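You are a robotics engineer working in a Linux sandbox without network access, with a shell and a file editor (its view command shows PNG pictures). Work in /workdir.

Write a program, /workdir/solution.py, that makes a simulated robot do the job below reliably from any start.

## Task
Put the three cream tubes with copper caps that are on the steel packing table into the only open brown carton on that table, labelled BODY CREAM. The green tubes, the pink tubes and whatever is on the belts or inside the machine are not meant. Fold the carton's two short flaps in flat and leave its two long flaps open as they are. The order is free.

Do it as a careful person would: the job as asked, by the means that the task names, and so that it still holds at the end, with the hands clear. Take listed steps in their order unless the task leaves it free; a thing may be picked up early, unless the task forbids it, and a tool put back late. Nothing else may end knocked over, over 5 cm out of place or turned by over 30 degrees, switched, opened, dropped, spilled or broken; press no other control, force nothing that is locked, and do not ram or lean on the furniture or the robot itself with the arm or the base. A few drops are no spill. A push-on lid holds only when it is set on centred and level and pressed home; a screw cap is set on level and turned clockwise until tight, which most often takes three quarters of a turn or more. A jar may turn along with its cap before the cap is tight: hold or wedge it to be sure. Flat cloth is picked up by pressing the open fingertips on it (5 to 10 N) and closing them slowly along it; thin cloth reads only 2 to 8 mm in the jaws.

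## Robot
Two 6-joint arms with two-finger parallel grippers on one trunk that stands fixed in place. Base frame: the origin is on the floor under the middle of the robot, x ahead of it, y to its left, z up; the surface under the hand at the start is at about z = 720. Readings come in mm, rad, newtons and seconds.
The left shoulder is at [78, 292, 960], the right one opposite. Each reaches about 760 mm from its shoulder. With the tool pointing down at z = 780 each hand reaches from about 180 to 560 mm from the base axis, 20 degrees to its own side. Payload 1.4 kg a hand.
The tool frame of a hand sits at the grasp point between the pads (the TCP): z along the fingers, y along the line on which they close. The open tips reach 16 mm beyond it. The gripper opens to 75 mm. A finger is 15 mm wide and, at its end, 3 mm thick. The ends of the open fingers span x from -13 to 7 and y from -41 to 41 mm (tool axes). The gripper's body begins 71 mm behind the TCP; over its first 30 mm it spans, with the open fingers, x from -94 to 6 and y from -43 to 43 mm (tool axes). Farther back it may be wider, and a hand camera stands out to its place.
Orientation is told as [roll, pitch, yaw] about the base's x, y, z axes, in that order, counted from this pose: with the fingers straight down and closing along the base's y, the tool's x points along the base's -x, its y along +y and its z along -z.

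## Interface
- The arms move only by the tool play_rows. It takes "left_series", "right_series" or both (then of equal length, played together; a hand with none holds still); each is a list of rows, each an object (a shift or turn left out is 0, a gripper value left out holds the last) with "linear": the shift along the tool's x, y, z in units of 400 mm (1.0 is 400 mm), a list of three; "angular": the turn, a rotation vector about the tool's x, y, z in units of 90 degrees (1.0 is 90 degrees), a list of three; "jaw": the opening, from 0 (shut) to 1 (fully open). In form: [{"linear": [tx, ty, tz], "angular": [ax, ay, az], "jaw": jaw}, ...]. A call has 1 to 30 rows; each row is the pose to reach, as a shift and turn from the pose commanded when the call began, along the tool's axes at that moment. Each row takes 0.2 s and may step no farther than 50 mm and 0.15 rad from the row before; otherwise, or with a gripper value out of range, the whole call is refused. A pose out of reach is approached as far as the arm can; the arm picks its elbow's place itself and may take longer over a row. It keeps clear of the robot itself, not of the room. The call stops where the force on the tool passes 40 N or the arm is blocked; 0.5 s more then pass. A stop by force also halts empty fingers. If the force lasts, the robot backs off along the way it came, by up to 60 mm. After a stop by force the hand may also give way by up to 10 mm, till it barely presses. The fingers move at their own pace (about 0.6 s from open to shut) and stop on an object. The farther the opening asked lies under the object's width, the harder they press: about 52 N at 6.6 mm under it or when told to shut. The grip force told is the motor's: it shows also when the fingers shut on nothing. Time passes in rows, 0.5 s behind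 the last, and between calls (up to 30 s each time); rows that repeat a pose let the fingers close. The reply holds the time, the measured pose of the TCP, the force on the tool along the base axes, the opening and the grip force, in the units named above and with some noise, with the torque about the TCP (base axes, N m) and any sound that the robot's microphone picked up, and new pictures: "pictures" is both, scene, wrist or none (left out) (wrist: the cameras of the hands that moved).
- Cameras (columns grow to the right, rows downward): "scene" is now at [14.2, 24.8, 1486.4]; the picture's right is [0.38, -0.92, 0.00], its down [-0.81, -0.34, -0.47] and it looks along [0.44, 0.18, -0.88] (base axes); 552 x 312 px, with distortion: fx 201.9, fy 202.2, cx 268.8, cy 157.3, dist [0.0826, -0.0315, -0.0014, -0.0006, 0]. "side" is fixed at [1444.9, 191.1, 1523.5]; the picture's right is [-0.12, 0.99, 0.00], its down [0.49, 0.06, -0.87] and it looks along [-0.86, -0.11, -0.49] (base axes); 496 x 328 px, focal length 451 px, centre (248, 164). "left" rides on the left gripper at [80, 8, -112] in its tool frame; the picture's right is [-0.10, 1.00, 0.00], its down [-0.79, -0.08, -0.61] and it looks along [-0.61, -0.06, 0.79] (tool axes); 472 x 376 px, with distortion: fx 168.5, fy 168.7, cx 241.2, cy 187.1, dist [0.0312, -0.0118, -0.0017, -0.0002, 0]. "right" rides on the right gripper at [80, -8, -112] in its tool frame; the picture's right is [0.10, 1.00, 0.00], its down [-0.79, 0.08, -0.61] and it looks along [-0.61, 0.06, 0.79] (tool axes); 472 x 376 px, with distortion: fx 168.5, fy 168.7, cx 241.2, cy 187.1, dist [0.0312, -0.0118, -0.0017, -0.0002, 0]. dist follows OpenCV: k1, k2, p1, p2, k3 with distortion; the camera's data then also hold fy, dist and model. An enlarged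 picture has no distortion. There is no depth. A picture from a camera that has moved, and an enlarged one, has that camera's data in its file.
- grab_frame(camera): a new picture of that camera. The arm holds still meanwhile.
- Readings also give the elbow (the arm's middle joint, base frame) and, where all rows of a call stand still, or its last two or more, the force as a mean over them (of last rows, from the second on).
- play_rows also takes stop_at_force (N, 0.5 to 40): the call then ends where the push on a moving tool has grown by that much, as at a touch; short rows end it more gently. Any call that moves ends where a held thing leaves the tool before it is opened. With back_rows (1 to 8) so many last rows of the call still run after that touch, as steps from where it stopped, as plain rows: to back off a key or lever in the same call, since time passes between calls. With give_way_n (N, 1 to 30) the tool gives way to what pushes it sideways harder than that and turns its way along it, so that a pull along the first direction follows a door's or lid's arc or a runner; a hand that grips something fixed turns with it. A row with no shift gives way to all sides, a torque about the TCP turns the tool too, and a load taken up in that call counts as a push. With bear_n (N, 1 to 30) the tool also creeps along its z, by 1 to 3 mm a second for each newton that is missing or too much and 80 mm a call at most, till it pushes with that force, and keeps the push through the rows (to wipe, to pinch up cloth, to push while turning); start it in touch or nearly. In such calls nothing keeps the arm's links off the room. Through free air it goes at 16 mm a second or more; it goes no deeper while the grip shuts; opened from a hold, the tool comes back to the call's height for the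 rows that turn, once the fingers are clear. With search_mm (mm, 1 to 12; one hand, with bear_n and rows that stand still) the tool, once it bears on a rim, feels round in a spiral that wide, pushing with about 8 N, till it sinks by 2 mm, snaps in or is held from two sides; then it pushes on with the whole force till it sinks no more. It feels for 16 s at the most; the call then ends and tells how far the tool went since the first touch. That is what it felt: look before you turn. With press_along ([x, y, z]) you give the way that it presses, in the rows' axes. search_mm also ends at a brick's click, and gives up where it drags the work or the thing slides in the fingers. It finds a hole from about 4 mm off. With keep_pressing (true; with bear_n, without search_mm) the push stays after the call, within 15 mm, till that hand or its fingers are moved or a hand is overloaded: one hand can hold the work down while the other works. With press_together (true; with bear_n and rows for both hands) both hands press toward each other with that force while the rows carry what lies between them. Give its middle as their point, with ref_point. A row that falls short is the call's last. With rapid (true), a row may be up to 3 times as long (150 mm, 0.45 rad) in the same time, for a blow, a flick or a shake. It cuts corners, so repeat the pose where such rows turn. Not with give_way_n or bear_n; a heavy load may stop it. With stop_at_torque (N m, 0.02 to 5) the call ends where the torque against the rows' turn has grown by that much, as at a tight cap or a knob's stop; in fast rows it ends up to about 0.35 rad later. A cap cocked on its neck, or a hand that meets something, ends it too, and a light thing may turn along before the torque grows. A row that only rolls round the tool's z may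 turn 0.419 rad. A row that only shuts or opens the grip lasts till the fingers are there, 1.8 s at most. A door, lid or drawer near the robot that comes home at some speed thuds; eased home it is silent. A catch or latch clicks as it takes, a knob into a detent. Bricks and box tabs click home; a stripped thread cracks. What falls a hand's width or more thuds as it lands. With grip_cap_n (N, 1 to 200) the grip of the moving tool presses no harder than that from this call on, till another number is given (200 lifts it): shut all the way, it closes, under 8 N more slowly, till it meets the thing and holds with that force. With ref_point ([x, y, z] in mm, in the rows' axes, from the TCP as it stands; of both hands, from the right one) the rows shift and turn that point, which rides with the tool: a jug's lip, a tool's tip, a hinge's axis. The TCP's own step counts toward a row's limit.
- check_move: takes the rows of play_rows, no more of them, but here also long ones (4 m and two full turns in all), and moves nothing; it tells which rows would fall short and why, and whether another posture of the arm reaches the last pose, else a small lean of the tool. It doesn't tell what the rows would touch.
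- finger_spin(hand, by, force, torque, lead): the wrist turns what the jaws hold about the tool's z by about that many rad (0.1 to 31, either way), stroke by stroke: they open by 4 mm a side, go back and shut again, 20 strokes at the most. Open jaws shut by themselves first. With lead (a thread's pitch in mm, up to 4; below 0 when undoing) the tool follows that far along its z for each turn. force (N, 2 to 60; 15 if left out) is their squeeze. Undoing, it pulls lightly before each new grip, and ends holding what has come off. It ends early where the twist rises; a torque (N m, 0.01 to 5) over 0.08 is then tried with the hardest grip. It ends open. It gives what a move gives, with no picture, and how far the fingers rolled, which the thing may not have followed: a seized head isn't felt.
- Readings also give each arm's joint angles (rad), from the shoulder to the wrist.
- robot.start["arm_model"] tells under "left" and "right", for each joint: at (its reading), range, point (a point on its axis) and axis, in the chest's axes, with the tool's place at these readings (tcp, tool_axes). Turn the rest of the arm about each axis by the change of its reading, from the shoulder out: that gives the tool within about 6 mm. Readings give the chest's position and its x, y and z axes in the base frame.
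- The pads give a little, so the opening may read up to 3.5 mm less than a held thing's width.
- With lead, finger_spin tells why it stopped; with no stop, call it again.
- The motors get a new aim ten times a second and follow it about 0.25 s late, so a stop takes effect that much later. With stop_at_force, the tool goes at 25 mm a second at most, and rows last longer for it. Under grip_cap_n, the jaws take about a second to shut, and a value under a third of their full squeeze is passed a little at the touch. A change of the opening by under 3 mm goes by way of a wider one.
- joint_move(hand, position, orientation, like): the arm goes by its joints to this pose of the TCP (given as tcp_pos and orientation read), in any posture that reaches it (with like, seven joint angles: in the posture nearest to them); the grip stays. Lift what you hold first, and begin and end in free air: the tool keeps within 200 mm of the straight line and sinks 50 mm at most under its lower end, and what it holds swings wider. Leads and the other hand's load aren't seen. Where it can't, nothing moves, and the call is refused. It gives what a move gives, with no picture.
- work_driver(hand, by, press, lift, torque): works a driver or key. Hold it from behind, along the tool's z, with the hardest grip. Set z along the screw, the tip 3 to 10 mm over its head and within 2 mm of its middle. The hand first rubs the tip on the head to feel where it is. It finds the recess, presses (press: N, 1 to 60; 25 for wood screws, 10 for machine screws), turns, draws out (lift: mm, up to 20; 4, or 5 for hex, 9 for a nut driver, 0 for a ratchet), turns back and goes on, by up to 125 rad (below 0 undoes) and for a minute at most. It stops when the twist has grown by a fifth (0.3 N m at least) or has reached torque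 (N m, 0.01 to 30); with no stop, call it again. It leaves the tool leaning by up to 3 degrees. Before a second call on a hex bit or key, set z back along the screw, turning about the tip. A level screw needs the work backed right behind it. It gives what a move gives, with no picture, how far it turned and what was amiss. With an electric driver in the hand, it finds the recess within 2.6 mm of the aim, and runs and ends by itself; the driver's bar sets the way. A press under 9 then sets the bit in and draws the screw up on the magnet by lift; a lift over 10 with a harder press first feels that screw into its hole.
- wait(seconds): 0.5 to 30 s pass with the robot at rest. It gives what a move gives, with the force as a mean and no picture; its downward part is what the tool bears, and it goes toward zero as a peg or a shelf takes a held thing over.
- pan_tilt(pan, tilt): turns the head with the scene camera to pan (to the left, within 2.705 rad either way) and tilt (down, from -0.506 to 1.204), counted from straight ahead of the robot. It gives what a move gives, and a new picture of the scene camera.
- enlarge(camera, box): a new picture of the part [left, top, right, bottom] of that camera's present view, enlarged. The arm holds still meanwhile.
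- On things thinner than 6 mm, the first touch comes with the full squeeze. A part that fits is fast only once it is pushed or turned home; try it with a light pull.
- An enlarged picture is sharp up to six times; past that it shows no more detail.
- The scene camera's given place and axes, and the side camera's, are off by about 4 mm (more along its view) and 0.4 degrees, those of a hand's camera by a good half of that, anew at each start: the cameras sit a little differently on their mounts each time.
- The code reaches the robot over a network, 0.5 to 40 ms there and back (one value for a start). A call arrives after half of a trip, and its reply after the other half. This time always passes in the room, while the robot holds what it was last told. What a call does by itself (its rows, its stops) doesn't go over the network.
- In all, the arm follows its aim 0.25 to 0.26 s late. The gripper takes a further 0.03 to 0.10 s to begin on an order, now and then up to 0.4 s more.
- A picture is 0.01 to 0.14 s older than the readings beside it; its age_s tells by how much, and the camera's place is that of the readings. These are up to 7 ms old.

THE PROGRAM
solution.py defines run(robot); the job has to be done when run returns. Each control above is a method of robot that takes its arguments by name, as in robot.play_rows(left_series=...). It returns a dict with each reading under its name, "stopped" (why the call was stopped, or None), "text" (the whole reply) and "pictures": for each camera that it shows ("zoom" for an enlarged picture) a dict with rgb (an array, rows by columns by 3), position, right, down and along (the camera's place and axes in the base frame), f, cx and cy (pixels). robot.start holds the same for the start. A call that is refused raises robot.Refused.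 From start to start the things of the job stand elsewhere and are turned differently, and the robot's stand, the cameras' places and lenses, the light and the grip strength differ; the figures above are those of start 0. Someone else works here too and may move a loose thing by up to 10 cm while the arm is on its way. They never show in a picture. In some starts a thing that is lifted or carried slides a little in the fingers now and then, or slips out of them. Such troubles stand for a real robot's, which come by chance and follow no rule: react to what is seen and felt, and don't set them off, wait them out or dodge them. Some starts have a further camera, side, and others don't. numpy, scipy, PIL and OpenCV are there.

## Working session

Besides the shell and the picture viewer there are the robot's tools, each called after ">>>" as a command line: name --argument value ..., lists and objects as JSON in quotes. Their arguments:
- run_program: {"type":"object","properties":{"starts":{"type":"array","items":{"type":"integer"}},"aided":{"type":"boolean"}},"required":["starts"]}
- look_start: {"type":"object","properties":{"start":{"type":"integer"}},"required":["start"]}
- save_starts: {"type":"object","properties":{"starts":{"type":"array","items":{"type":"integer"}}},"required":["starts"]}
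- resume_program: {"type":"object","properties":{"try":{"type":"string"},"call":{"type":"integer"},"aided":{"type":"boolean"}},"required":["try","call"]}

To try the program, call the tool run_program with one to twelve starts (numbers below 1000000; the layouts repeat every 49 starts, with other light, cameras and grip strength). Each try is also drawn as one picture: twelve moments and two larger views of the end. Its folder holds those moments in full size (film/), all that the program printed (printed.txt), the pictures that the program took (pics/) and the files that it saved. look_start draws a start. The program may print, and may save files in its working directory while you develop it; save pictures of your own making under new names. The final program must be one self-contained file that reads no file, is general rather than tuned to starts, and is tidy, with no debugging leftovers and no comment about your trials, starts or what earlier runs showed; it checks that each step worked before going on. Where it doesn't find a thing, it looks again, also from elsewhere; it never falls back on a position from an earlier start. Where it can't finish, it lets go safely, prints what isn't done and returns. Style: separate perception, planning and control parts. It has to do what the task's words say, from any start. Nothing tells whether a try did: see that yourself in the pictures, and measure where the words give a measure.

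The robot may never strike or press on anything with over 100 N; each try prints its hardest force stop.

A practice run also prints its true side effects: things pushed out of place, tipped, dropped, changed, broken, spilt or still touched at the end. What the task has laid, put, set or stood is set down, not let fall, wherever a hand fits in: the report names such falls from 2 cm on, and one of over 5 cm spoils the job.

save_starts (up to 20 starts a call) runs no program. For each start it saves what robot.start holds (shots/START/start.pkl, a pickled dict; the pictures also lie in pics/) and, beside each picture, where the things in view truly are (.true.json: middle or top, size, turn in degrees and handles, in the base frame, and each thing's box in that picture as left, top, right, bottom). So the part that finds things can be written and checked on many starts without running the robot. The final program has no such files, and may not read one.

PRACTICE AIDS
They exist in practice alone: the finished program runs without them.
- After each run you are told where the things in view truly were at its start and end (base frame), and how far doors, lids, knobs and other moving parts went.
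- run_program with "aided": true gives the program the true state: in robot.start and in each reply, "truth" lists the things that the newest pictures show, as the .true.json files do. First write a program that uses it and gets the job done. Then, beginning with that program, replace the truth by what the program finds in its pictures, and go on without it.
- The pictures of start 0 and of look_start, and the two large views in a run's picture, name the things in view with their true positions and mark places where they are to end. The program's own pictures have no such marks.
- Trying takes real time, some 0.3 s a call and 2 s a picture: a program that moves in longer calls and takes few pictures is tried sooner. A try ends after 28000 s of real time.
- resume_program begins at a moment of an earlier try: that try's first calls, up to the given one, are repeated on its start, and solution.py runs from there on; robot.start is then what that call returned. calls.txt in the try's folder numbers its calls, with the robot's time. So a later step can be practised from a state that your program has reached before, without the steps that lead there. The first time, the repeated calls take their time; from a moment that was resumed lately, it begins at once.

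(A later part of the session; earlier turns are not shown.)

>>> run_program --starts '[349,350,351,352,353,354,355,356,357,358,359,360]'

```text
start 349: the program ran to its end; ended at 316 s after 167 calls; force stops 0; side effects: none; picture: runs/032_start349/film.png
truly, at the start (base frame, mm): body cream tube middle [580.0, 304.0, 730.0], turned 0.0 degrees; cardboard carton middle [531.0, -6.0, 777.0], turned 7.0 degrees; body cream tube middle [520.0, -257.0, 730.0], turned 0.0 degrees; body cream tube middle [660.0, -256.0, 730.0], turned 0.0 degrees; left carton flap middle [419.0, -19.0, 859.0], turned to -35.0 degrees (shut 90.0, open 0.0); right carton flap middle [643.0, 7.0, 859.0], turned to -35.0 degrees (shut 90.0, open 0.0); front carton flap middle [541.0, -94.0, 862.0], turned to -35.0 degrees (shut 90.0, open 0.0); back carton flap middle [521.0, 82.0, 862.0], turned to -35.0 degrees (shut 90.0, open 0.0); tube cap middle [488.0, 627.0, 740.0], turned 178.0 degrees; foot balm tube middle [490.0, 706.0, 730.0], turned 178.0 degrees
truly, at the end (base frame, mm): body cream tube middle [548.0, -46.0, 736.0], turned -80.0 degrees; cardboard carton middle [531.0, -6.0, 777.0], turned 7.0 degrees; body cream tube middle [539.0, 35.0, 736.0], turned -83.0 degrees; body cream tube middle [539.0, -1.0, 745.0], turned -74.0 degrees; left carton flap middle [471.0, -13.0, 831.0], turned to 90.5 degrees (shut 90.0, open 0.0); right carton flap middle [591.0, 1.0, 833.0], turned to 87.5 degrees (shut 90.0, open 0.0); tube cap middle [488.0, 627.0, 740.0], turned 178.0 degrees; lot card middle [485.0, -660.0, 721.0], turned -90.0 degrees; foot balm tube middle [490.0, 706.0, 730.0], turned 178.0 degrees
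truly, parts that move: left carton flap turns from 90 (shut) to 0 (open) degrees: -35 at the start, -79.5 to 90.6 on the way, 90.5 at the end; right carton flap turns from 90 (shut) to 0 (open) degrees: -35 at the start, -35 to 87.5 on the way, 87.5 at the end; front carton flap turns from 90 (shut) to 0 (open) degrees: -35 at the start, -35 to -34.9 on the way, -34.9 at the end; back carton flap turns from 90 (shut) to 0 (open) degrees: -35 at the start, -35 to -34.9 on the way, -34.9 at the end; carton belt button slides from 0 (shut) to 4 (open) mm: -0 at the start, -0 to -0 on the way, -0 at the end; belt speed switch turns from -40 (shut) to 40 (open) degrees: -40 at the start, -40 to -40 on the way, -40 at the end; tray belt button slides from 0 (shut) to 4 (open) mm: -0 at the start, -0 to -0 on the way, -0 at the end; tube belt button slides from 0 (shut) to 4 (open) mm: -0 at the start, -0 to -0 on the way, -0 at the end
Looking again: the tube slipped out of the left hand
Done: three tubes packed, both short flaps folded in.

start 350: the program ran to its end; ended at 318 s after 159 calls; force stops 0; side effects: none; picture: runs/032_start350/film.png
truly, at the start (base frame, mm): body cream tube middle [480.0, 304.0, 730.0], turned 0.0 degrees; cardboard carton middle [538.0, 25.0, 777.0], turned 66.0 degrees; body cream tube middle [420.0, -257.0, 730.0], turned 0.0 degrees; body cream tube middle [560.0, -256.0, 730.0], turned 0.0 degrees; left carton flap middle [492.0, -78.0, 859.0], turned to -35.0 degrees (shut 90.0, open 0.0); right carton flap middle [584.0, 128.0, 859.0], turned to -35.0 degrees (shut 90.0, open 0.0); back carton flap middle [457.0, 61.0, 862.0], turned to -35.0 degrees (shut 90.0, open 0.0); tube cap middle [388.0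, 627.0, 740.0], turned 178.0 degrees; tube cap middle [420.0, -336.0, 740.0], turned 0.0 degrees; front carton flap middle [619.0, -11.0, 862.0], turned to -35.0 degrees (shut 90.0, open 0.0); foot balm tube middle [390.0, 706.0, 730.0], turned 178.0 degrees; tube cap middle [560.0, -335.0, 740.0], turned 0.0 degrees; tube cap middle [480.0, 225.0, 740.0], turned 0.0 degrees; foot balm tube middle [460.0, 704.0, 730.0], turned -6.0 degrees
truly, at the end (base frame, mm): body cream tube middle [571.0, 20.0, 736.0], turned -22.0 degrees; cardboard carton middle [538.0, 25.0, 777.0], turned 67.0 degrees; body cream tube middle [527.0, 33.0, 736.0], turned -15.0 degrees; body cream tube middle [545.0, 41.0, 755.0], turned -22.0 degrees; left carton flap middle [514.0, -30.0, 832.0], turned to 88.8 degrees (shut 90.0, open 0.0); right carton flap middle [561.0, 81.0, 831.0], turned to 90.8 degrees (shut 90.0, open 0.0); tube cap middle [388.0, 627.0, 740.0], turned 178.0 degrees; lot card middle [385.0, -660.0, 721.0], turned -90.0 degrees; foot balm tube middle [390.0, 706.0, 730.0], turned 178.0 degrees; foot balm tube middle [460.0, 704.0, 730.0], turned -6.0 degrees; rubber stamp middle [520.0, -630.0, 759.0], turned -85.0 degrees
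truly, parts that move: left carton flap turns from 90 (shut) to 0 (open) degrees: -35 at the start, -80.2 to 88.8 on the way, 88.8 at the end; right carton flap turns from 90 (shut) to 0 (open) degrees: -35 at the start, -35 to 91 on the way, 90.8 at the end; back carton flap turns from 90 (shut) to 0 (open) degrees: -35 at the start, -35 to -34.9 on the way, -34.9 at the end; front carton flap turns from 90 (shut) to 0 (open) degrees: -35 at the start, -35 to -34.9 on the way, -34.9 at the end; tray belt button slides from 0 (shut) to 4 (open) mm: -0 at the start, -0 to -0 on the way, -0 at the end; belt speed switch turns from -40 (shut) to 40 (open) degrees: -40 at the start, -40 to -40 on the way, -40 at the end; tube belt button slides from 0 (shut) to 4 (open) mm: -0 at the start, -0 to -0 on the way, -0 at the end; front carton flap turns from 90 (shut) to 0 (open) degrees: -35 at the start, -35 to -35 on the way, -35 at the end
Done: three tubes packed, both short flaps folded in.

start 351: the program ran to its end; ended at 274 s after 137 calls; force stops 0; side effects: none; picture: runs/032_start351/film.png
truly, at the start (base frame, mm): body cream tube middle [380.0, 304.0, 730.0], turned 0.0 degrees; cardboard carton middle [428.0, 108.0, 777.0], turned 167.0 degrees; body cream tube middle [320.0, -256.0, 730.0], turned 0.0 degrees; body cream tube middle [460.0, -256.0, 730.0], turned 0.0 degrees; left carton flap middle [538.0, 83.0, 859.0], turned to -35.0 degrees (shut 90.0, open 0.0); right carton flap middle [318.0, 133.0, 859.0], turned to -35.0 degrees (shut 90.0, open 0.0); front carton flap middle [447.0, 194.0, 862.0], turned to -35.0 degrees (shut 90.0, open 0.0); back carton flap middle [409.0, 21.0, 862.0], turned to -35.0 degrees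 (shut 90.0, open 0.0); tube cap middle [380.0, 225.0, 740.0], turned 0.0 degrees; tube cap middle [320.0, -336.0, 740.0], turned 0.0 degrees; tube cap middle [460.0, -335.0, 740.0], turned 0.0 degrees
truly, at the end (base frame, mm): body cream tube middle [421.0, 152.0, 755.0], turned 81.0 degrees; cardboard carton middle [428.0, 108.0, 777.0], turned 167.0 degrees; body cream tube middle [431.0, 142.0, 736.0], turned 76.0 degrees; body cream tube middle [415.0, 93.0, 736.0], turned 81.0 degrees; left carton flap middle [487.0, 95.0, 832.0], turned to 89.6 degrees (shut 90.0, open 0.0); right carton flap middle [369.0, 121.0, 832.0], turned to 88.8 degrees (shut 90.0, open 0.0); tube cap middle [288.0, 627.0, 740.0], turned 178.0 degrees; lot card middle [285.0, -660.0, 721.0], turned -90.0 degrees; foot balm tube middle [290.0, 706.0, 730.0], turned 178.0 degrees; rubber stamp middle [420.0, -630.0, 759.0], turned -85.0 degrees; foot balm tube middle [360.0, 704.0, 730.0], turned -6.0 degrees; tube cap middle [488.0, 629.0, 755.0], turned 90.0 degrees; ink pad middle [410.0, -745.0, 728.0], turned -90.0 degrees; tube cap middle [368.0, 783.0, 740.0], turned -6.0 degrees; front carton flap middle [447.0, 195.0, 862.0], turned to -34.9 degrees (shut 90.0, open 0.0); carton belt button middle [580.0, -545.0, 791.0], slid to -0.0 (shut 0.0, open 4.0)
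truly, parts that move: left carton flap turns from 90 (shut) to 0 (open) degrees: -35 at the start, -35 to 89.6 on the way, 89.6 at the end; right carton flap turns from 90 (shut) to 0 (open) degrees: -35 at the start, -35 to 89 on the way, 88.8 at the end; front carton flap turns from 90 (shut) to 0 (open) degrees: -35 at the start, -35 to -34.9 on the way, -34.9 at the end; back carton flap turns from 90 (shut) to 0 (open) degrees: -35 at the start, -35 to -34.9 on the way, -34.9 at the end; carton belt button slides from 0 (shut) to 4 (open) mm: -0 at the start, -0 to -0 on the way, -0 at the end; tray belt button slides from 0 (shut) to 4 (open) mm: -0 at the start, -0 to -0 on the way, -0 at the end; belt speed switch turns from -40 (shut) to 40 (open) degrees: -40 at the start, -40 to -40 on the way, -40 at the end; tube belt button slides from 0 (shut) to 4 (open) mm: -0 at the start, -0 to -0 on the way, -0 at the end
Done: three tubes packed, both short flaps folded in.

start 352: the program ran to its end; ended at 367 s after 168 calls; force stops 0; side effects: none; picture: runs/032_start352/film.png
truly, at the start (base frame, mm): body cream tube middle [430.0, 354.0, 730.0], turned 0.0 degrees; cardboard carton middle [460.0, 109.0, 777.0], turned -88.0 degrees; body cream tube middle [370.0, -207.0, 730.0], turned 0.0 degrees; body cream tube middle [510.0, -206.0, 730.0], turned 0.0 degrees; left carton flap middle [457.0, 222.0, 859.0], turned to -35.0 degrees (shut 90.0, open 0.0); right carton flap middle [464.0, -4.0, 859.0], turned to -35.0 degrees (shut 90.0, open 0.0); front carton flap middle [371.0, 106.0, 862.0], turned to -35.0 degrees (shut 90.0, open 0.0); back carton flap middle [549.0, 112.0, 862.0], turned to -35.0 degrees (shut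 90.0, open 0.0); tube cap middle [430.0, 275.0, 740.0], turned 0.0 degrees; tube cap middle [370.0, -286.0, 740.0], turned 0.0 degrees; tube cap middle [510.0, -285.0, 740.0], turned 0.0 degrees
truly, at the end (base frame, mm): body cream tube middle [490.0, 104.0, 736.0], turned -178.0 degrees; cardboard carton middle [463.0, 108.0, 777.0], turned -90.0 degrees; body cream tube middle [440.0, 109.0, 736.0], turned 9.0 degrees; body cream tube middle [497.0, 108.0, 758.0], turned 2.0 degrees; left carton flap middle [463.0, 168.0, 832.0], turned to 89.8 degrees (shut 90.0, open 0.0); right carton flap middle [464.0, 48.0, 832.0], turned to 90.0 degrees (shut 90.0, open 0.0); lot card middle [335.0, -610.0, 721.0], turned -90.0 degrees; tube cap middle [338.0, 677.0, 740.0], turned 178.0 degrees; rubber stamp middle [470.0, -580.0, 759.0], turned -85.0 degrees; foot balm tube middle [340.0, 756.0, 730.0], turned 178.0 degrees; ink pad middle [460.0, -695.0, 728.0], turned -90.0 degrees; foot balm tube middle [410.0, 754.0, 730.0], turned -6.0 degrees
truly, parts that move: left carton flap turns from 90 (shut) to 0 (open) degrees: -35 at the start, -35 to 90 on the way, 89.8 at the end; right carton flap turns from 90 (shut) to 0 (open) degrees: -35 at the start, -78.2 to 90 on the way, 90 at the end; front carton flap turns from 90 (shut) to 0 (open) degrees: -35 at the start, -35 to -34.9 on the way, -34.9 at the end; back carton flap turns from 90 (shut) to 0 (open) degrees: -35 at the start, -35 to -34.9 on the way, -34.9 at the end; carton belt button slides from 0 (shut) to 4 (open) mm: -0 at the start, -0 to -0 on the way, -0 at the end; tray belt button slides from 0 (shut) to 4 (open) mm: -0 at the start, -0 to -0 on the way, -0 at the end; belt speed switch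 turns from -40 (shut) to 40 (open) degrees: -40 at the start, -40 to -40 on the way, -40 at the end; tube belt button slides from 0 (shut) to 4 (open) mm: -0 at the start, -0 to -0 on the way, -0 at the end
Looking again: the carton may have been moved
Done: three tubes packed, both short flaps folded in.

start 353: the program ran to its end; ended at 307 s after 167 calls; force stops 0; side effects: none; picture: runs/032_start353/film.png
truly, at the start (base frame, mm): body cream tube middle [480.0, 354.0, 730.0], turned 0.0 degrees; cardboard carton middle [406.0, 138.0, 777.0], turned -178.0 degrees; body cream tube middle [420.0, -206.0, 730.0], turned 0.0 degrees; body cream tube middle [560.0, -206.0, 730.0], turned 0.0 degrees; left carton flap middle [519.0, 142.0, 859.0], turned to -35.0 degrees (shut 90.0, open 0.0); right carton flap middle [293.0, 134.0, 859.0], turned to -35.0 degrees (shut 90.0, open 0.0); tube cap middle [420.0, -286.0, 740.0], turned 0.0 degrees; front carton flap middle [403.0, 227.0, 862.0], turned to -35.0 degrees (shut 90.0, open 0.0); tube cap middle [560.0, -285.0, 740.0], turned 0.0 degrees; back carton flap middle [409.0, 49.0, 862.0], turned to -35.0 degrees (shut 90.0, open 0.0); tube cap middle [480.0, 275.0, 740.0], turned 0.0 degrees; rubber stamp middle [520.0, -580.0, 759.0], turned -85.0 degrees; lot card middle [385.0, -610.0, 721.0], turned -90.0 degrees; carton belt button middle [680.0, -495.0, 791.0], slid to -0.0 (shut 0.0, open 4.0); tray belt button middle [680.0, -555.0, 791.0], slid to -0.0 (shut 0.0, open 4.0); tube belt button middle [680.0, -615.0, 791.0], slid to -0.0 (shut 0.0, open 4.0)
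truly, at the end (base frame, mm): body cream tube middle [401.0, 113.0, 736.0], turned 92.0 degrees; cardboard carton middle [406.0, 138.0, 777.0], turned -178.0 degrees; body cream tube middle [414.0, 174.0, 736.0], turned -89.0 degrees; body cream tube middle [415.0, 136.0, 758.0], turned -89.0 degrees; left carton flap middle [466.0, 140.0, 832.0], turned to 88.9 degrees (shut 90.0, open 0.0); right carton flap middle [346.0, 136.0, 831.0], turned to 90.6 degrees (shut 90.0, open 0.0); lot card middle [385.0, -610.0, 721.0], turned -90.0 degrees; tube cap middle [387.0, 677.0, 740.0], turned 178.0 degrees; front carton flap middle [403.0, 226.0, 862.0], turned to -34.9 degrees (shut 90.0, open 0.0); foot balm tube middle [390.0, 756.0, 730.0], turned 178.0 degrees; rubber stamp middle [520.0, -580.0, 759.0], turned -85.0 degrees; ink pad middle [510.0, -695.0, 728.0], turned -90.0 degrees
truly, parts that move: left carton flap turns from 90 (shut) to 0 (open) degrees: -35 at the start, -35 to 89.1 on the way, 88.9 at the end; right carton flap turns from 90 (shut) to 0 (open) degrees: -35 at the start, -80.8 to 90.6 on the way, 90.6 at the end; front carton flap turns from 90 (shut) to 0 (open) degrees: -35 at the start, -35 to -34.9 on the way, -34.9 at the end; back carton flap turns from 90 (shut) to 0 (open) degrees: -35 at the start, -35 to -34.9 on the way, -34.9 at the end; carton belt button slides from 0 (shut) to 4 (open) mm: -0 at the start, -0 to -0 on the way, -0 at the end; tray belt button slides from 0 (shut) to 4 (open) mm: -0 at the start, -0 to -0 on the way, -0 at the end; tube belt button slides from 0 (shut) to 4 (open) mm: -0 at the start, -0 to -0 on the way, -0 at the end; belt speed switch turns from -40 (shut) to 40 (open) degrees: -40 at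 the start, -40 to -40 on the way, -40 at the end
Done: three tubes packed, both short flaps folded in.

start 354: the program ran to its end; ended at 310 s after 164 calls; force stops 0; side effects: none; picture: runs/032_start354/film.png
truly, at the start (base frame, mm): body cream tube middle [380.0, 304.0, 730.0], turned 0.0 degrees; cardboard carton middle [474.0, 62.0, 777.0], turned 143.0 degrees; body cream tube middle [320.0, -256.0, 730.0], turned 0.0 degrees; body cream tube middle [460.0, -256.0, 730.0], turned 0.0 degrees; left carton flap middle [564.0, -5.0, 859.0], turned to -35.0 degrees (shut 90.0, open 0.0); right carton flap middle [384.0, 129.0, 859.0], turned to -35.0 degrees (shut 90.0, open 0.0); back carton flap middle [421.0, -9.0, 862.0], turned to -35.0 degrees (shut 90.0, open 0.0); front carton flap middle [527.0, 133.0, 862.0], turned to -35.0 degrees (shut 90.0, open 0.0); tube cap middle [380.0, 225.0, 740.0], turned 0.0 degrees; tube cap middle [320.0, -336.0, 740.0], turned 0.0 degrees; tube cap middle [460.0, -335.0, 740.0], turned 0.0 degrees
truly, at the end (base frame, mm): body cream tube middle [459.0, 34.0, 736.0], turned -124.0 degrees; cardboard carton middle [475.0, 61.0, 777.0], turned 143.0 degrees; body cream tube middle [483.0, 81.0, 736.0], turned 62.0 degrees; body cream tube middle [477.0, 65.0, 758.0], turned -137.0 degrees; left carton flap middle [522.0, 25.0, 831.0], turned to 90.0 degrees (shut 90.0, open 0.0); right carton flap middle [427.0, 97.0, 832.0], turned to 89.3 degrees (shut 90.0, open 0.0); tube cap middle [288.0, 627.0, 740.0], turned 178.0 degrees; lot card middle [285.0, -660.0, 721.0], turned -90.0 degrees; foot balm tube middle [290.0, 706.0, 730.0], turned 178.0 degrees; rubber stamp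 middle [420.0, -630.0, 759.0], turned -85.0 degrees; foot balm tube middle [360.0, 704.0, 730.0], turned -6.0 degrees; tube cap middle [488.0, 629.0, 755.0], turned 90.0 degrees; ink pad middle [410.0, -745.0, 728.0], turned -90.0 degrees; tube cap middle [368.0, 783.0, 740.0], turned -6.0 degrees; carton belt button middle [580.0, -545.0, 791.0], slid to -0.0 (shut 0.0, open 4.0); tube cap middle [489.0, 730.0, 755.0], turned 90.0 degrees
truly, parts that move: left carton flap turns from 90 (shut) to 0 (open) degrees: -35 at the start, -35 to 90.1 on the way, 90 at the end; right carton flap turns from 90 (shut) to 0 (open) degrees: -35 at the start, -74.9 to 89.3 on the way, 89.3 at the end; back carton flap turns from 90 (shut) to 0 (open) degrees: -35 at the start, -35 to -34.9 on the way, -34.9 at the end; front carton flap turns from 90 (shut) to 0 (open) degrees: -35 at the start, -35 to -34.9 on the way, -34.9 at the end; carton belt button slides from 0 (shut) to 4 (open) mm: -0 at the start, -0 to -0 on the way, -0 at the end; front folder spindle knob turns from 0 (shut) to 180 (open) degrees: 0 at the start, 0 to 0 on the way, 0 at the end; tray belt button slides from 0 (shut) to 4 (open) mm: -0 at the start, -0 to -0 on the way, -0 at the end; belt speed switch turns from -40 (shut) to 40 (open) degrees: -40 at the start, -40 to -40 on the way, -40 at the end
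Done: three tubes packed, both short flaps folded in.

start 355: the program ran to its end; ended at 388 s after 193 calls; force stops 0; side effects: none; picture: runs/032_start355/film.png
truly, at the start (base frame, mm): body cream tube middle [430.0, 354.0, 730.0], turned 0.0 degrees; cardboard carton middle [409.0, 136.0, 777.0], turned -104.0 degrees; body cream tube middle [370.0, -206.0, 730.0], turned 0.0 degrees; body cream tube middle [510.0, -206.0, 730.0], turned 0.0 degrees; left carton flap middle [437.0, 245.0, 859.0], turned to -35.0 degrees (shut 90.0, open 0.0); right carton flap middle [381.0, 27.0, 859.0], turned to -35.0 degrees (shut 90.0, open 0.0); tube cap middle [370.0, -286.0, 740.0], turned 0.0 degrees; front carton flap middle [323.0, 158.0, 862.0], turned to -35.0 degrees (shut 90.0, open 0.0); tube cap middle [510.0, -285.0, 740.0], turned 0.0 degrees; back carton flap middle [495.0, 114.0, 862.0], turned to -35.0 degrees (shut 90.0, open 0.0); tube cap middle [430.0, 275.0, 740.0], turned 0.0 degrees; carton belt button middle [630.0, -495.0, 791.0], slid to -0.0 (shut 0.0, open 4.0); rubber stamp middle [470.0, -580.0, 759.0], turned -85.0 degrees; lot card middle [335.0, -610.0, 721.0], turned -90.0 degrees; tray belt button middle [630.0, -555.0, 791.0], slid to -0.0 (shut 0.0, open 4.0); belt speed switch middle [711.0, -525.0, 800.0], turned to -40.0 degrees (shut -40.0, open 40.0)
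truly, at the end (base frame, mm): body cream tube middle [437.0, 122.0, 736.0], turned 166.0 degrees; cardboard carton middle [409.0, 136.0, 777.0], turned -104.0 degrees; body cream tube middle [445.0, 127.0, 759.0], turned -10.0 degrees; body cream tube middle [390.0, 149.0, 736.0], turned -8.0 degrees; left carton flap middle [424.0, 194.0, 832.0], turned to 89.4 degrees (shut 90.0, open 0.0); right carton flap middle [395.0, 78.0, 831.0], turned to 90.3 degrees (shut 90.0, open 0.0); lot card middle [335.0, -610.0, 721.0], turned -90.0 degrees; tube cap middle [337.0, 677.0, 740.0], turned 178.0 degrees; rubber stamp middle [470.0, -580.0, 759.0], turned -85.0 degrees; foot balm tube middle [340.0, 756.0, 730.0], turned 178.0 degrees; front carton flap middle [324.0, 158.0, 862.0], turned to -34.8 degrees (shut 90.0, open 0.0); ink pad middle [460.0, -695.0, 728.0], turned -90.0 degrees; foot balm tube middle [409.0, 754.0, 730.0], turned -6.0 degrees
truly, parts that move: left carton flap turns from 90 (shut) to 0 (open) degrees: -35 at the start, -78.9 to 89.7 on the way, 89.4 at the end; right carton flap turns from 90 (shut) to 0 (open) degrees: -35 at the start, -80.1 to 90.3 on the way, 90.3 at the end; front carton flap turns from 90 (shut) to 0 (open) degrees: -35 at the start, -35 to -34.8 on the way, -34.8 at the end; back carton flap turns from 90 (shut) to 0 (open) degrees: -35 at the start, -35 to -34.8 on the way, -34.8 at the end; carton belt button slides from 0 (shut) to 4 (open) mm: -0 at the start, -0 to -0 on the way, -0 at the end; tray belt button slides from 0 (shut) to 4 (open) mm: -0 at the start, -0 to -0 on the way, -0 at the end; belt speed switch turns from -40 (shut) to 40 (open) degrees: -40 at the start, -40 to -40 on the way, -40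 at the end; tube belt button slides from 0 (shut) to 4 (open) mm: -0 at the start, -0 to -0 on the way, -0 at the end
Looking again: the carton is not where it was
Done: three tubes packed, both short flaps folded in.

start 356: the program ran to its end; ended at 373 s after 179 calls; force stops 0; side effects: none; picture: runs/032_start356/film.png
truly, at the start (base frame, mm): body cream tube middle [430.0, 404.0, 730.0], turned 0.0 degrees; cardboard carton middle [401.0, 175.0, 777.0], turned 85.0 degrees; body cream tube middle [370.0, -156.0, 730.0], turned 0.0 degrees; body cream tube middle [510.0, -156.0, 730.0], turned 0.0 degrees; left carton flap middle [392.0, 63.0, 859.0], turned to -35.0 degrees (shut 90.0, open 0.0); right carton flap middle [410.0, 287.0, 859.0], turned to -35.0 degrees (shut 90.0, open 0.0); tube cap middle [370.0, -236.0, 740.0], turned 0.0 degrees; back carton flap middle [313.0, 182.0, 862.0], turned to -35.0 degrees (shut 90.0, open 0.0); tube cap middle [510.0, -235.0, 740.0], turned 0.0 degrees; front carton flap middle [489.0, 168.0, 862.0], turned to -35.0 degrees (shut 90.0, open 0.0); rubber stamp middle [470.0, -530.0, 759.0], turned -85.0 degrees; carton belt button middle [630.0, -445.0, 791.0], slid to -0.0 (shut 0.0, open 4.0); lot card middle [335.0, -560.0, 721.0], turned -90.0 degrees; tube cap middle [430.0, 325.0, 740.0], turned 0.0 degrees; tray belt button middle [630.0, -505.0, 791.0], slid to -0.0 (shut 0.0, open 4.0); tube belt button middle [630.0, -565.0, 791.0], slid to -0.0 (shut 0.0, open 4.0)
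truly, at the end (base frame, mm): body cream tube middle [447.0, 162.0, 736.0], turned 172.0 degrees; cardboard carton middle [405.0, 175.0, 777.0], turned 84.0 degrees; body cream tube middle [385.0, 170.0, 736.0], turned 175.0 degrees; body cream tube middle [409.0, 180.0, 757.0], turned -2.0 degrees; left carton flap middle [399.0, 115.0, 831.0], turned to 90.0 degrees (shut 90.0, open 0.0); right carton flap middle [411.0, 235.0, 831.0], turned to 90.0 degrees (shut 90.0, open 0.0); lot card middle [335.0, -560.0, 721.0], turned -90.0 degrees; tube cap middle [337.0, 727.0, 740.0], turned 178.0 degrees; rubber stamp middle [470.0, -530.0, 759.0], turned -85.0 degrees; back carton flap middle [317.0, 184.0, 862.0], turned to -34.8 degrees (shut 90.0, open 0.0); ink pad middle [460.0, -645.0, 728.0], turned -90.0 degrees; foot balm tube middle [340.0, 806.0, 730.0], turned 178.0 degrees; tube cap middle [391.0, 249.0, 745.0], turned 175.0 degrees
truly, parts that move: left carton flap turns from 90 (shut) to 0 (open) degrees: -35 at the start, -79.2 to 90 on the way, 90 at the end; right carton flap turns from 90 (shut) to 0 (open) degrees: -35 at the start, -35 to 90.2 on the way, 90 at the end; back carton flap turns from 90 (shut) to 0 (open) degrees: -35 at the start, -35 to -34.8 on the way, -34.8 at the end; front carton flap turns from 90 (shut) to 0 (open) degrees: -35 at the start, -35 to -34.9 on the way, -34.9 at the end; carton belt button slides from 0 (shut) to 4 (open) mm: -0 at the start, -0 to -0 on the way, -0 at the end; tray belt button slides from 0 (shut) to 4 (open) mm: -0 at the start, -0 to -0 on the way, -0 at the end; tube belt button slides from 0 (shut) to 4 (open) mm: -0 at the start, -0 to -0 on the way, -0 at the end; belt speed switch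 turns from -40 (shut) to 40 (open) degrees: -40 at the start, -40 to -40 on the way, -40 at the end
Looking again: the tube slipped out of the left hand
Done: three tubes packed, both short flaps folded in.

start 357: the program ran to its end; ended at 324 s after 162 calls; force stops 0; side effects: none; picture: runs/032_start357/film.png
truly, at the start (base frame, mm): body cream tube middle [380.0, 354.0, 730.0], turned 0.0 degrees; cardboard carton middle [414.0, 112.0, 777.0], turned 134.0 degrees; body cream tube middle [320.0, -206.0, 730.0], turned 0.0 degrees; body cream tube middle [460.0, -206.0, 730.0], turned 0.0 degrees; left carton flap middle [493.0, 31.0, 859.0], turned to -35.0 degrees (shut 90.0, open 0.0); right carton flap middle [335.0, 193.0, 859.0], turned to -35.0 degrees (shut 90.0, open 0.0); tube cap middle [460.0, -285.0, 740.0], turned 0.0 degrees; tube cap middle [320.0, -286.0, 740.0], turned 0.0 degrees; back carton flap middle [351.0, 50.0, 862.0], turned to -35.0 degrees (shut 90.0, open 0.0); front carton flap middle [477.0, 174.0, 862.0], turned to -35.0 degrees (shut 90.0, open 0.0); carton belt button middle [580.0, -495.0, 791.0], slid to -0.0 (shut 0.0, open 4.0); tube cap middle [380.0, 275.0, 740.0], turned 0.0 degrees; rubber stamp middle [420.0, -580.0, 759.0], turned -85.0 degrees; tray belt button middle [580.0, -555.0, 791.0], slid to -0.0 (shut 0.0, open 4.0); belt speed switch middle [661.0, -525.0, 800.0], turned to -40.0 degrees (shut -40.0, open 40.0); lot card middle [285.0, -610.0, 721.0], turned -90.0 degrees
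truly, at the end (base frame, mm): body cream tube middle [396.0, 87.0, 736.0], turned -133.0 degrees; cardboard carton middle [418.0, 117.0, 777.0], turned 133.0 degrees; body cream tube middle [428.0, 107.0, 756.0], turned -134.0 degrees; body cream tube middle [443.0, 130.0, 736.0], turned -136.0 degrees; left carton flap middle [459.0, 73.0, 830.0], turned to 92.1 degrees (shut 90.0, open 0.0); right carton flap middle [378.0, 161.0, 832.0], turned to 88.6 degrees (shut 90.0, open 0.0); lot card middle [285.0, -610.0, 721.0], turned -90.0 degrees; tube cap middle [287.0, 677.0, 740.0], turned 178.0 degrees; rubber stamp middle [420.0, -580.0, 759.0], turned -85.0 degrees; foot balm tube middle [290.0, 756.0, 730.0], turned 178.0 degrees; ink pad middle [410.0, -695.0, 728.0], turned -90.0 degrees; foot balm tube middle [359.0, 754.0, 730.0], turned -6.0 degrees; tube cap middle [488.0, 679.0, 755.0], turned 90.0 degrees; carton belt button middle [580.0, -495.0, 791.0], slid to -0.0 (shut 0.0, open 4.0); tray belt button middle [580.0, -555.0, 791.0], slid to -0.0 (shut 0.0, open 4.0); tube belt button middle [580.0, -615.0, 791.0], slid to -0.0 (shut 0.0, open 4.0)
truly, parts that move: left carton flap turns from 90 (shut) to 0 (open) degrees: -35 at the start, -35 to 92.3 on the way, 92.1 at the end; right carton flap turns from 90 (shut) to 0 (open) degrees: -35 at the start, -76.6 to 88.6 on the way, 88.6 at the end; back carton flap turns from 90 (shut) to 0 (open) degrees: -35 at the start, -35.5 to -35 on the way, -35.4 at the end; front carton flap turns from 90 (shut) to 0 (open) degrees: -35 at the start, -35 to -34.3 on the way, -34.3 at the end; carton belt button slides from 0 (shut) to 4 (open) mm: -0 at the start, -0 to -0 on the way, -0 at the end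; tray belt button slides from 0 (shut) to 4 (open) mm: -0 at the start, -0 to -0 on the way, -0 at the end; belt speed switch turns from -40 (shut) to 40 (open) degrees: -40 at the start, -40 to -40 on the way, -40 at the end; tube belt button slides from 0 (shut) to 4 (open) mm: -0 at the start, -0 to -0 on the way, -0 at the end
Done: three tubes packed, both short flaps folded in.

start 358: the program ran to its end; ended at 369 s after 175 calls; force stops 0; side effects: none; picture: runs/032_start358/film.png
truly, at the start (base frame, mm): body cream tube middle [430.0, 404.0, 730.0], turned 0.0 degrees; cardboard carton middle [496.0, 160.0, 777.0], turned 29.0 degrees; body cream tube middle [370.0, -156.0, 730.0], turned 0.0 degrees; body cream tube middle [510.0, -156.0, 730.0], turned 0.0 degrees; left carton flap middle [398.0, 105.0, 859.0], turned to -35.0 degrees (shut 90.0, open 0.0); right carton flap middle [594.0, 215.0, 859.0], turned to -35.0 degrees (shut 90.0, open 0.0); tube cap middle [370.0, -236.0, 740.0], turned 0.0 degrees; tube cap middle [510.0, -235.0, 740.0], turned 0.0 degrees; back carton flap middle [453.0, 237.0, 862.0], turned to -35.0 degrees (shut 90.0, open 0.0); rubber stamp middle [470.0, -530.0, 759.0], turned -85.0 degrees; carton belt button middle [630.0, -445.0, 791.0], slid to -0.0 (shut 0.0, open 4.0); lot card middle [335.0, -560.0, 721.0], turned -90.0 degrees; front carton flap middle [539.0, 83.0, 862.0], turned to -35.0 degrees (shut 90.0, open 0.0); tray belt button middle [630.0, -505.0, 791.0], slid to -0.0 (shut 0.0, open 4.0); tube cap middle [430.0, 325.0, 740.0], turned 0.0 degrees; tube belt button middle [630.0, -565.0, 791.0], slid to -0.0 (shut 0.0, open 4.0)
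truly, at the end (base frame, mm): body cream tube middle [511.0, 124.0, 736.0], turned 120.0 degrees; cardboard carton middle [497.0, 159.0, 777.0], turned 28.0 degrees; body cream tube middle [480.0, 181.0, 736.0], turned 121.0 degrees; body cream tube middle [506.0, 149.0, 755.0], turned -66.0 degrees; left carton flap middle [444.0, 131.0, 831.0], turned to 90.8 degrees (shut 90.0, open 0.0); right carton flap middle [550.0, 187.0, 833.0], turned to 87.3 degrees (shut 90.0, open 0.0); lot card middle [335.0, -560.0, 721.0], turned -90.0 degrees; tube cap middle [337.0, 727.0, 740.0], turned 178.0 degrees; rubber stamp middle [470.0, -530.0, 759.0], turned -85.0 degrees; ink pad middle [460.0, -645.0, 728.0], turned -90.0 degrees; back carton flap middle [455.0, 237.0, 862.0], turned to -34.8 degrees (shut 90.0, open 0.0); foot balm tube middle [340.0, 806.0, 730.0], turned 178.0 degrees
truly, parts that move: left carton flap turns from 90 (shut) to 0 (open) degrees: -35 at the start, -87.4 to 90.8 on the way, 90.8 at the end; right carton flap turns from 90 (shut) to 0 (open) degrees: -35 at the start, -35 to 87.5 on the way, 87.3 at the end; back carton flap turns from 90 (shut) to 0 (open) degrees: -35 at the start, -35 to -34.8 on the way, -34.8 at the end; carton belt button slides from 0 (shut) to 4 (open) mm: -0 at the start, -0 to -0 on the way, -0 at the end; front carton flap turns from 90 (shut) to 0 (open) degrees: -35 at the start, -50.1 to -34.7 on the way, -49.9 at the end; tray belt button slides from 0 (shut) to 4 (open) mm: -0 at the start, -0 to -0 on the way, -0 at the end; tube belt button slides from 0 (shut) to 4 (open) mm: -0 at the start, -0 to -0 on the way, -0 at the end; belt speed switch turns from -40 (shut) to 40 (open) degrees: -40 at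 the start, -40 to -40 on the way, -40 at the end
Looking again: the tube slipped out of the left hand
Done: three tubes packed, both short flaps folded in.

start 359: the program ran to its end; ended at 329 s after 162 calls; force stops 0; side effects: none; picture: runs/032_start359/film.png
truly, at the start (base frame, mm): body cream tube middle [430.0, 304.0, 730.0], turned 0.0 degrees; cardboard carton middle [529.0, 83.0, 777.0], turned 88.0 degrees; body cream tube middle [370.0, -257.0, 730.0], turned 0.0 degrees; body cream tube middle [510.0, -256.0, 730.0], turned 0.0 degrees; left carton flap middle [524.0, -30.0, 859.0], turned to -35.0 degrees (shut 90.0, open 0.0); right carton flap middle [534.0, 196.0, 859.0], turned to -35.0 degrees (shut 90.0, open 0.0); back carton flap middle [440.0, 86.0, 862.0], turned to -35.0 degrees (shut 90.0, open 0.0); tube cap middle [430.0, 225.0, 740.0], turned 0.0 degrees; front carton flap middle [618.0, 79.0, 862.0], turned to -35.0 degrees (shut 90.0, open 0.0); tube cap middle [370.0, -336.0, 740.0], turned 0.0 degrees
truly, at the end (base frame, mm): body cream tube middle [561.0, 89.0, 736.0], turned 2.0 degrees; cardboard carton middle [529.0, 82.0, 777.0], turned 88.0 degrees; body cream tube middle [544.0, 97.0, 755.0], turned -4.0 degrees; body cream tube middle [507.0, 89.0, 736.0], turned 6.0 degrees; left carton flap middle [527.0, 22.0, 831.0], turned to 91.1 degrees (shut 90.0, open 0.0); right carton flap middle [531.0, 142.0, 831.0], turned to 90.9 degrees (shut 90.0, open 0.0); tube cap middle [338.0, 627.0, 740.0], turned 178.0 degrees; lot card middle [335.0, -660.0, 721.0], turned -90.0 degrees; foot balm tube middle [340.0, 706.0, 730.0], turned 178.0 degrees; rubber stamp middle [470.0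, -630.0, 759.0], turned -85.0 degrees; foot balm tube middle [410.0, 704.0, 730.0], turned -6.0 degrees; ink pad middle [460.0, -745.0, 728.0], turned -90.0 degrees; tube cap middle [418.0, 783.0, 740.0], turned -6.0 degrees; tube cap middle [538.0, 629.0, 755.0], turned 90.0 degrees
truly, parts that move: left carton flap turns from 90 (shut) to 0 (open) degrees: -35 at the start, -80.3 to 91.1 on the way, 91.1 at the end; right carton flap turns from 90 (shut) to 0 (open) degrees: -35 at the start, -35 to 91.1 on the way, 90.9 at the end; back carton flap turns from 90 (shut) to 0 (open) degrees: -35 at the start, -35 to -34.9 on the way, -34.9 at the end; front carton flap turns from 90 (shut) to 0 (open) degrees: -35 at the start, -35 to -34.9 on the way, -34.9 at the end; front folder spindle knob turns from 0 (shut) to 180 (open) degrees: 0 at the start, 0 to 0 on the way, 0 at the end; front carton flap turns from 90 (shut) to 0 (open) degrees: -35 at the start, -35 to -34.9 on the way, -34.9 at the end; front carton flap turns from 90 (shut) to 0 (open) degrees: -8 at the start, -8 to -8 on the way, -8 at the end; carton belt button slides from 0 (shut) to 4 (open) mm: -0 at the start, -0 to -0 on the way, -0 at the end
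Done: three tubes packed, both short flaps folded in.

start 360: the program ran to its end; ended at 357 s after 175 calls; force stops 0; side effects: none; picture: runs/032_start360/film.png
truly, at the start (base frame, mm): body cream tube middle [480.0, 354.0, 730.0], turned 0.0 degrees; cardboard carton middle [470.0, 125.0, 777.0], turned 160.0 degrees; body cream tube middle [420.0, -206.0, 730.0], turned 0.0 degrees; body cream tube middle [560.0, -206.0, 730.0], turned 0.0 degrees; left carton flap middle [576.0, 86.0, 859.0], turned to -35.0 degrees (shut 90.0, open 0.0); right carton flap middle [364.0, 164.0, 859.0], turned to -35.0 degrees (shut 90.0, open 0.0); tube cap middle [420.0, -286.0, 740.0], turned 0.0 degrees; tube cap middle [560.0, -285.0, 740.0], turned 0.0 degrees; front carton flap middle [500.0, 208.0, 862.0], turned to -35.0 degrees (shut 90.0, open 0.0); back carton flap middle [440.0, 42.0, 862.0], turned to -35.0 degrees (shut 90.0, open 0.0); tube cap middle [480.0, 275.0, 740.0], turned 0.0 degrees; rubber stamp middle [520.0, -580.0, 759.0], turned -85.0 degrees; lot card middle [385.0, -610.0, 721.0], turned -90.0 degrees; carton belt button middle [680.0, -495.0, 791.0], slid to -0.0 (shut 0.0, open 4.0); tray belt button middle [680.0, -555.0, 791.0], slid to -0.0 (shut 0.0, open 4.0); tube belt button middle [680.0, -615.0, 791.0], slid to -0.0 (shut 0.0, open 4.0)
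truly, at the end (base frame, mm): body cream tube middle [457.0, 103.0, 736.0], turned 74.0 degrees; cardboard carton middle [471.0, 126.0, 777.0], turned 160.0 degrees; body cream tube middle [475.0, 165.0, 736.0], turned 72.0 degrees; body cream tube middle [481.0, 157.0, 760.0], turned -110.0 degrees; left carton flap middle [527.0, 106.0, 832.0], turned to 89.5 degrees (shut 90.0, open 0.0); right carton flap middle [414.0, 146.0, 833.0], turned to 88.2 degrees (shut 90.0, open 0.0); lot card middle [385.0, -610.0, 721.0], turned -90.0 degrees; tube cap middle [387.0, 677.0, 740.0], turned 178.0 degrees; foot balm tube middle [390.0, 756.0, 730.0], turned 178.0 degrees; rubber stamp middle [520.0, -580.0, 759.0], turned -85.0 degrees; ink pad middle [510.0, -695.0, 728.0], turned -90.0 degrees
truly, parts that move: left carton flap turns from 90 (shut) to 0 (open) degrees: -35 at the start, -72.7 to 89.5 on the way, 89.5 at the end; right carton flap turns from 90 (shut) to 0 (open) degrees: -35 at the start, -35 to 88.4 on the way, 88.2 at the end; front carton flap turns from 90 (shut) to 0 (open) degrees: -35 at the start, -35 to -34.9 on the way, -34.9 at the end; back carton flap turns from 90 (shut) to 0 (open) degrees: -35 at the start, -35 to -34.9 on the way, -34.9 at the end; carton belt button slides from 0 (shut) to 4 (open) mm: -0 at the start, -0 to -0 on the way, -0 at the end; tray belt button slides from 0 (shut) to 4 (open) mm: -0 at the start, -0 to -0 on the way, -0 at the end; tube belt button slides from 0 (shut) to 4 (open) mm: -0 at the start, -0 to -0 on the way, -0 at the end; belt speed switch turns from -40 (shut) to 40 (open) degrees: -40 at the start, -40 to -40 on the way, -40 at the end
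Looking again: the tube slipped out of the right hand
Looking again: the right arm stopped: stopped in row 1 (right hand): the held thing left the tool; the commanded pose is now the measured one
Done: three tubes packed, both short flaps folded in.
```

View /workdir/runs/032_start358/film.png

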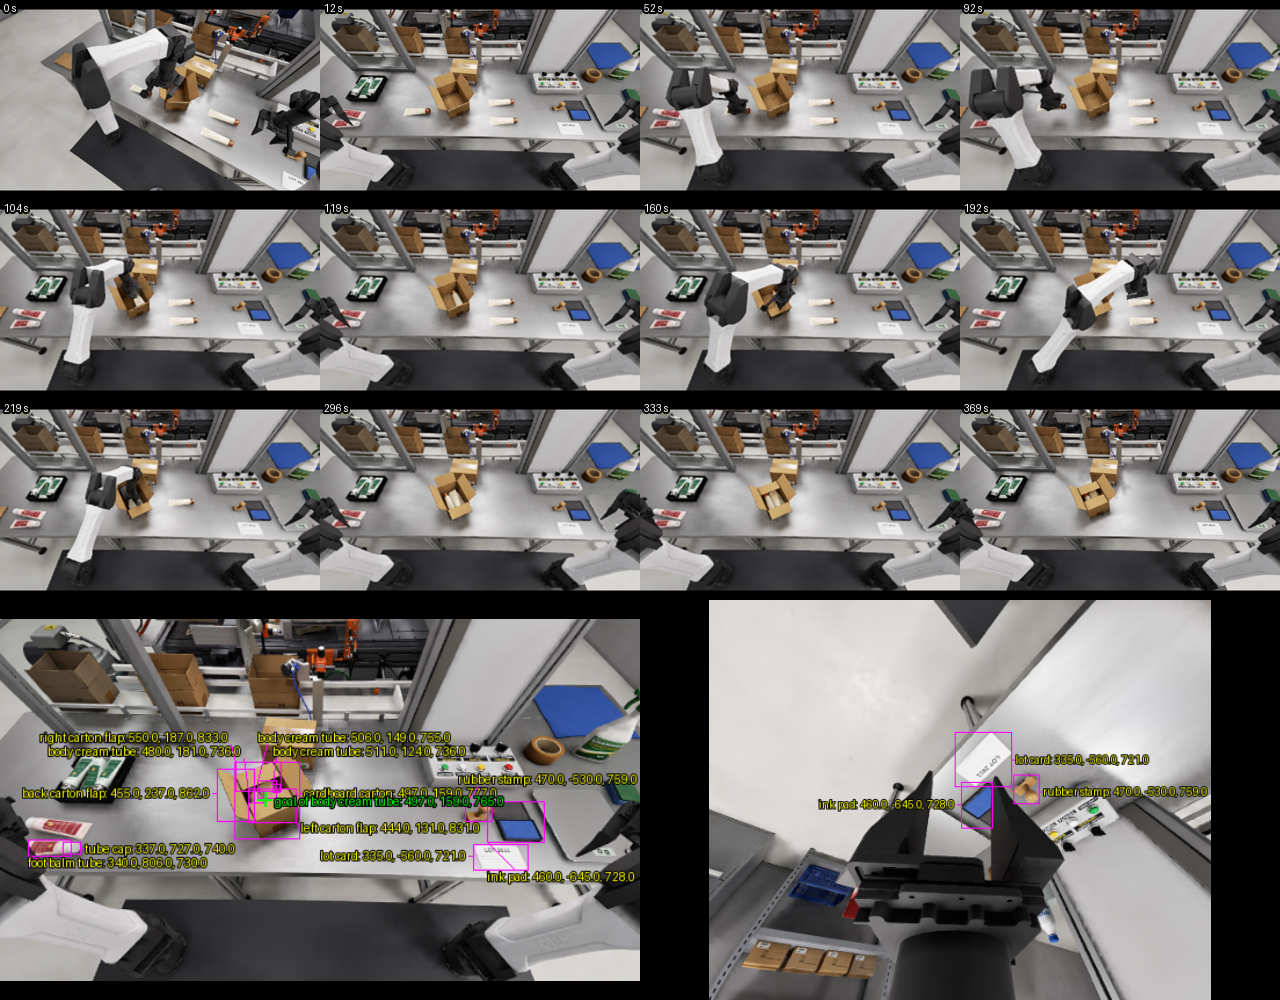

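```bash
cd /workdir && ls runs/032_start358 runs/032_start358/film; ls runs/032_start358/pics | grep png | tr '\n' ' '; echo; cut -c1-150 runs/032_start358/calls.txt | head -180; cat runs/032_start358/printed.txt
```

```text
runs/032_start358:
calls.txt
film
film.png
pics
printed.txt
solution.py

runs/032_start358/film:
00_0s.png
01_12s.png
02_52s.png
03_92s.png
04_104s.png
05_119s.png
06_160s.png
07_192s.png
08_219s.png
09_296s.png
10_333s.png
11_369s.png
000_left.png 000_right.png 000_scene.png 000_side.png 006_scene.png 007_zoom.png 008_zoom.png 011_left.png 013_left.png 022_zoom.png 023_zoom.png 026_left.png 028_left.png 033_left.png 036_left.png 038_left.png 054_left.png 058_zoom.png 059_zoom.png 063_left.png 065_left.png 068_left.png 070_left.png 072_left.png 074_left.png 079_zoom.png 080_zoom.png 084_left.png 086_left.png 091_left.png 094_left.png 096_left.png 111_left.png 114_zoom.png 115_zoom.png 118_right.png 120_right.png 124_right.png 126_right.png 129_right.png 143_right.png 148_zoom.png 149_zoom.png 153_left.png 155_left.png 157_left.png 159_left.png 161_left.png 163_left.png 165_left.png 167_left.png 172_zoom.png 173_zoom.png 177_left.png 179_left.png 182_left.png 184_left.png 186_left.png 188_left.png 190_left.png 192_left.png 196_zoom.png 197_zoom.png 
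1 4.8 s play_rows
2 5.5 s joint_move
3 9.6 s play_rows
4 10.3 s joint_move
5 11.7 s pan_tilt
6 11.8 s enlarge
7 14.3 s enlarge
8 46.5 s play_rows
9 46.5 s grab_frame
10 48.2 s play_rows
11 48.2 s grab_frame
12 49.8 s play_rows
13 50.5 s play_rows
14 51.7 s play_rows
15 53.8 s play_rows
16 59.9 s play_rows
17 60.6 s joint_move
18 60.7 s enlarge
19 60.8 s enlarge
20 84.9 s play_rows
21 84.9 s grab_frame
22 86.6 s play_rows
23 86.6 s grab_frame
24 88.3 s play_rows
25 89.6 s play_rows
26 91.5 s play_rows
27 91.5 s grab_frame
28 97.6 s play_rows
29 97.6 s grab_frame
30 100.3 s play_rows
31 100.3 s grab_frame
32 101.8 s play_rows
33 102.7 s play_rows
34 103.6 s play_rows
35 104.3 s play_rows
36 105.0 s play_rows
37 105.9 s play_rows
38 106.6 s play_rows
39 107.3 s play_rows
40 108.0 s play_rows
41 108.7 s play_rows
42 109.4 s play_rows
43 110.3 s play_rows
44 113.3 s play_rows
45 113.3 s grab_frame
46 118.6 s play_rows
47 119.3 s joint_move
48 119.3 s enlarge
49 119.4 s enlarge
50 151.5 s play_rows
51 156.6 s play_rows
52 156.6 s grab_frame
53 158.5 s play_rows
54 158.6 s grab_frame
55 160.5 s play_rows
56 160.5 s grab_frame
57 161.4 s play_rows
58 161.4 s grab_frame
59 162.3 s play_rows
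60 162.3 s grab_frame
61 163.2 s play_rows
62 163.2 s grab_frame
63 164.8 s play_rows
64 170.0 s play_rows
65 170.7 s joint_move
66 170.7 s enlarge
67 170.8 s enlarge
68 192.3 s play_rows
69 194.2 s play_rows
70 194.2 s grab_frame
71 195.9 s play_rows
72 195.9 s grab_frame
73 197.6 s play_rows
74 198.3 s play_rows
75 199.4 s play_rows
76 201.3 s play_rows
77 201.3 s grab_frame
78 207.8 s play_rows
79 207.8 s grab_frame
80 210.6 s play_rows
81 210.6 s grab_frame
82 212.1 s play_rows
83 213.0 s play_rows
84 213.9 s play_rows
85 214.6 s play_rows
86 215.3 s play_rows
87 216.0 s play_rows
88 216.8 s play_rows
89 217.5 s play_rows
90 218.3 s play_rows
91 219.0 s play_rows
92 219.7 s play_rows
93 220.6 s play_rows
94 223.5 s play_rows
95 223.6 s grab_frame
96 228.6 s play_rows
97 229.3 s joint_move
98 229.3 s enlarge
99 229.4 s enlarge
100 261.1 s play_rows
101 261.1 s grab_frame
102 262.9 s play_rows
103 262.9 s grab_frame
104 264.6 s play_rows
105 265.9 s play_rows
106 267.8 s play_rows
107 267.8 s grab_frame
108 273.6 s play_rows
109 273.6 s grab_frame
110 275.5 s play_rows
111 275.5 s grab_frame
112 277.1 s play_rows
113 278.0 s play_rows
114 278.7 s play_rows
115 279.4 s play_rows
116 280.1 s play_rows
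117 280.9 s play_rows
118 281.6 s play_rows
119 282.4 s play_rows
120 283.1 s play_rows
121 283.8 s play_rows
122 284.7 s play_rows
123 286.5 s play_rows
124 289.6 s play_rows
125 289.6 s grab_frame
126 296.4 s play_rows
127 297.3 s play_rows
128 298.0 s joint_move
129 298.0 s enlarge
130 298.1 s enlarge
131 308.3 s play_rows
132 313.1 s play_rows
133 313.1 s grab_frame
134 315.3 s play_rows
135 315.3 s grab_frame
136 318.6 s play_rows
137 318.6 s grab_frame
138 320.7 s play_rows
139 320.7 s grab_frame
140 322.3 s play_rows
141 322.3 s grab_frame
142 323.6 s play_rows
143 323.7 s grab_frame
144 325.3 s play_rows
145 325.3 s grab_frame
146 326.6 s play_rows
147 326.6 s grab_frame
148 328.5 s play_rows
149 333.1 s play_rows
150 333.8 s joint_move
151 333.8 s enlarge
152 333.9 s enlarge
153 339.3 s play_rows
154 345.9 s play_rows
155 346.6 s play_rows
156 346.6 s grab_frame
157 348.6 s play_rows
158 348.7 s grab_frame
159 352.4 s play_rows
160 352.4 s grab_frame
161 354.7 s play_rows
162 354.7 s grab_frame
163 357.3 s play_rows
164 357.3 s grab_frame
165 358.4 s play_rows
166 358.4 s grab_frame
167 359.3 s play_rows
168 359.4 s grab_frame
169 360.2 s play_rows
170 360.3 s grab_frame
171 361.8 s play_rows
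172 368.2 s play_rows
173 368.9 s joint_move
174 368.9 s enlarge
175 369.0 s enlarge
Looking again: the tube slipped out of the left hand
Done: three tubes packed, both short flaps folded in.
```

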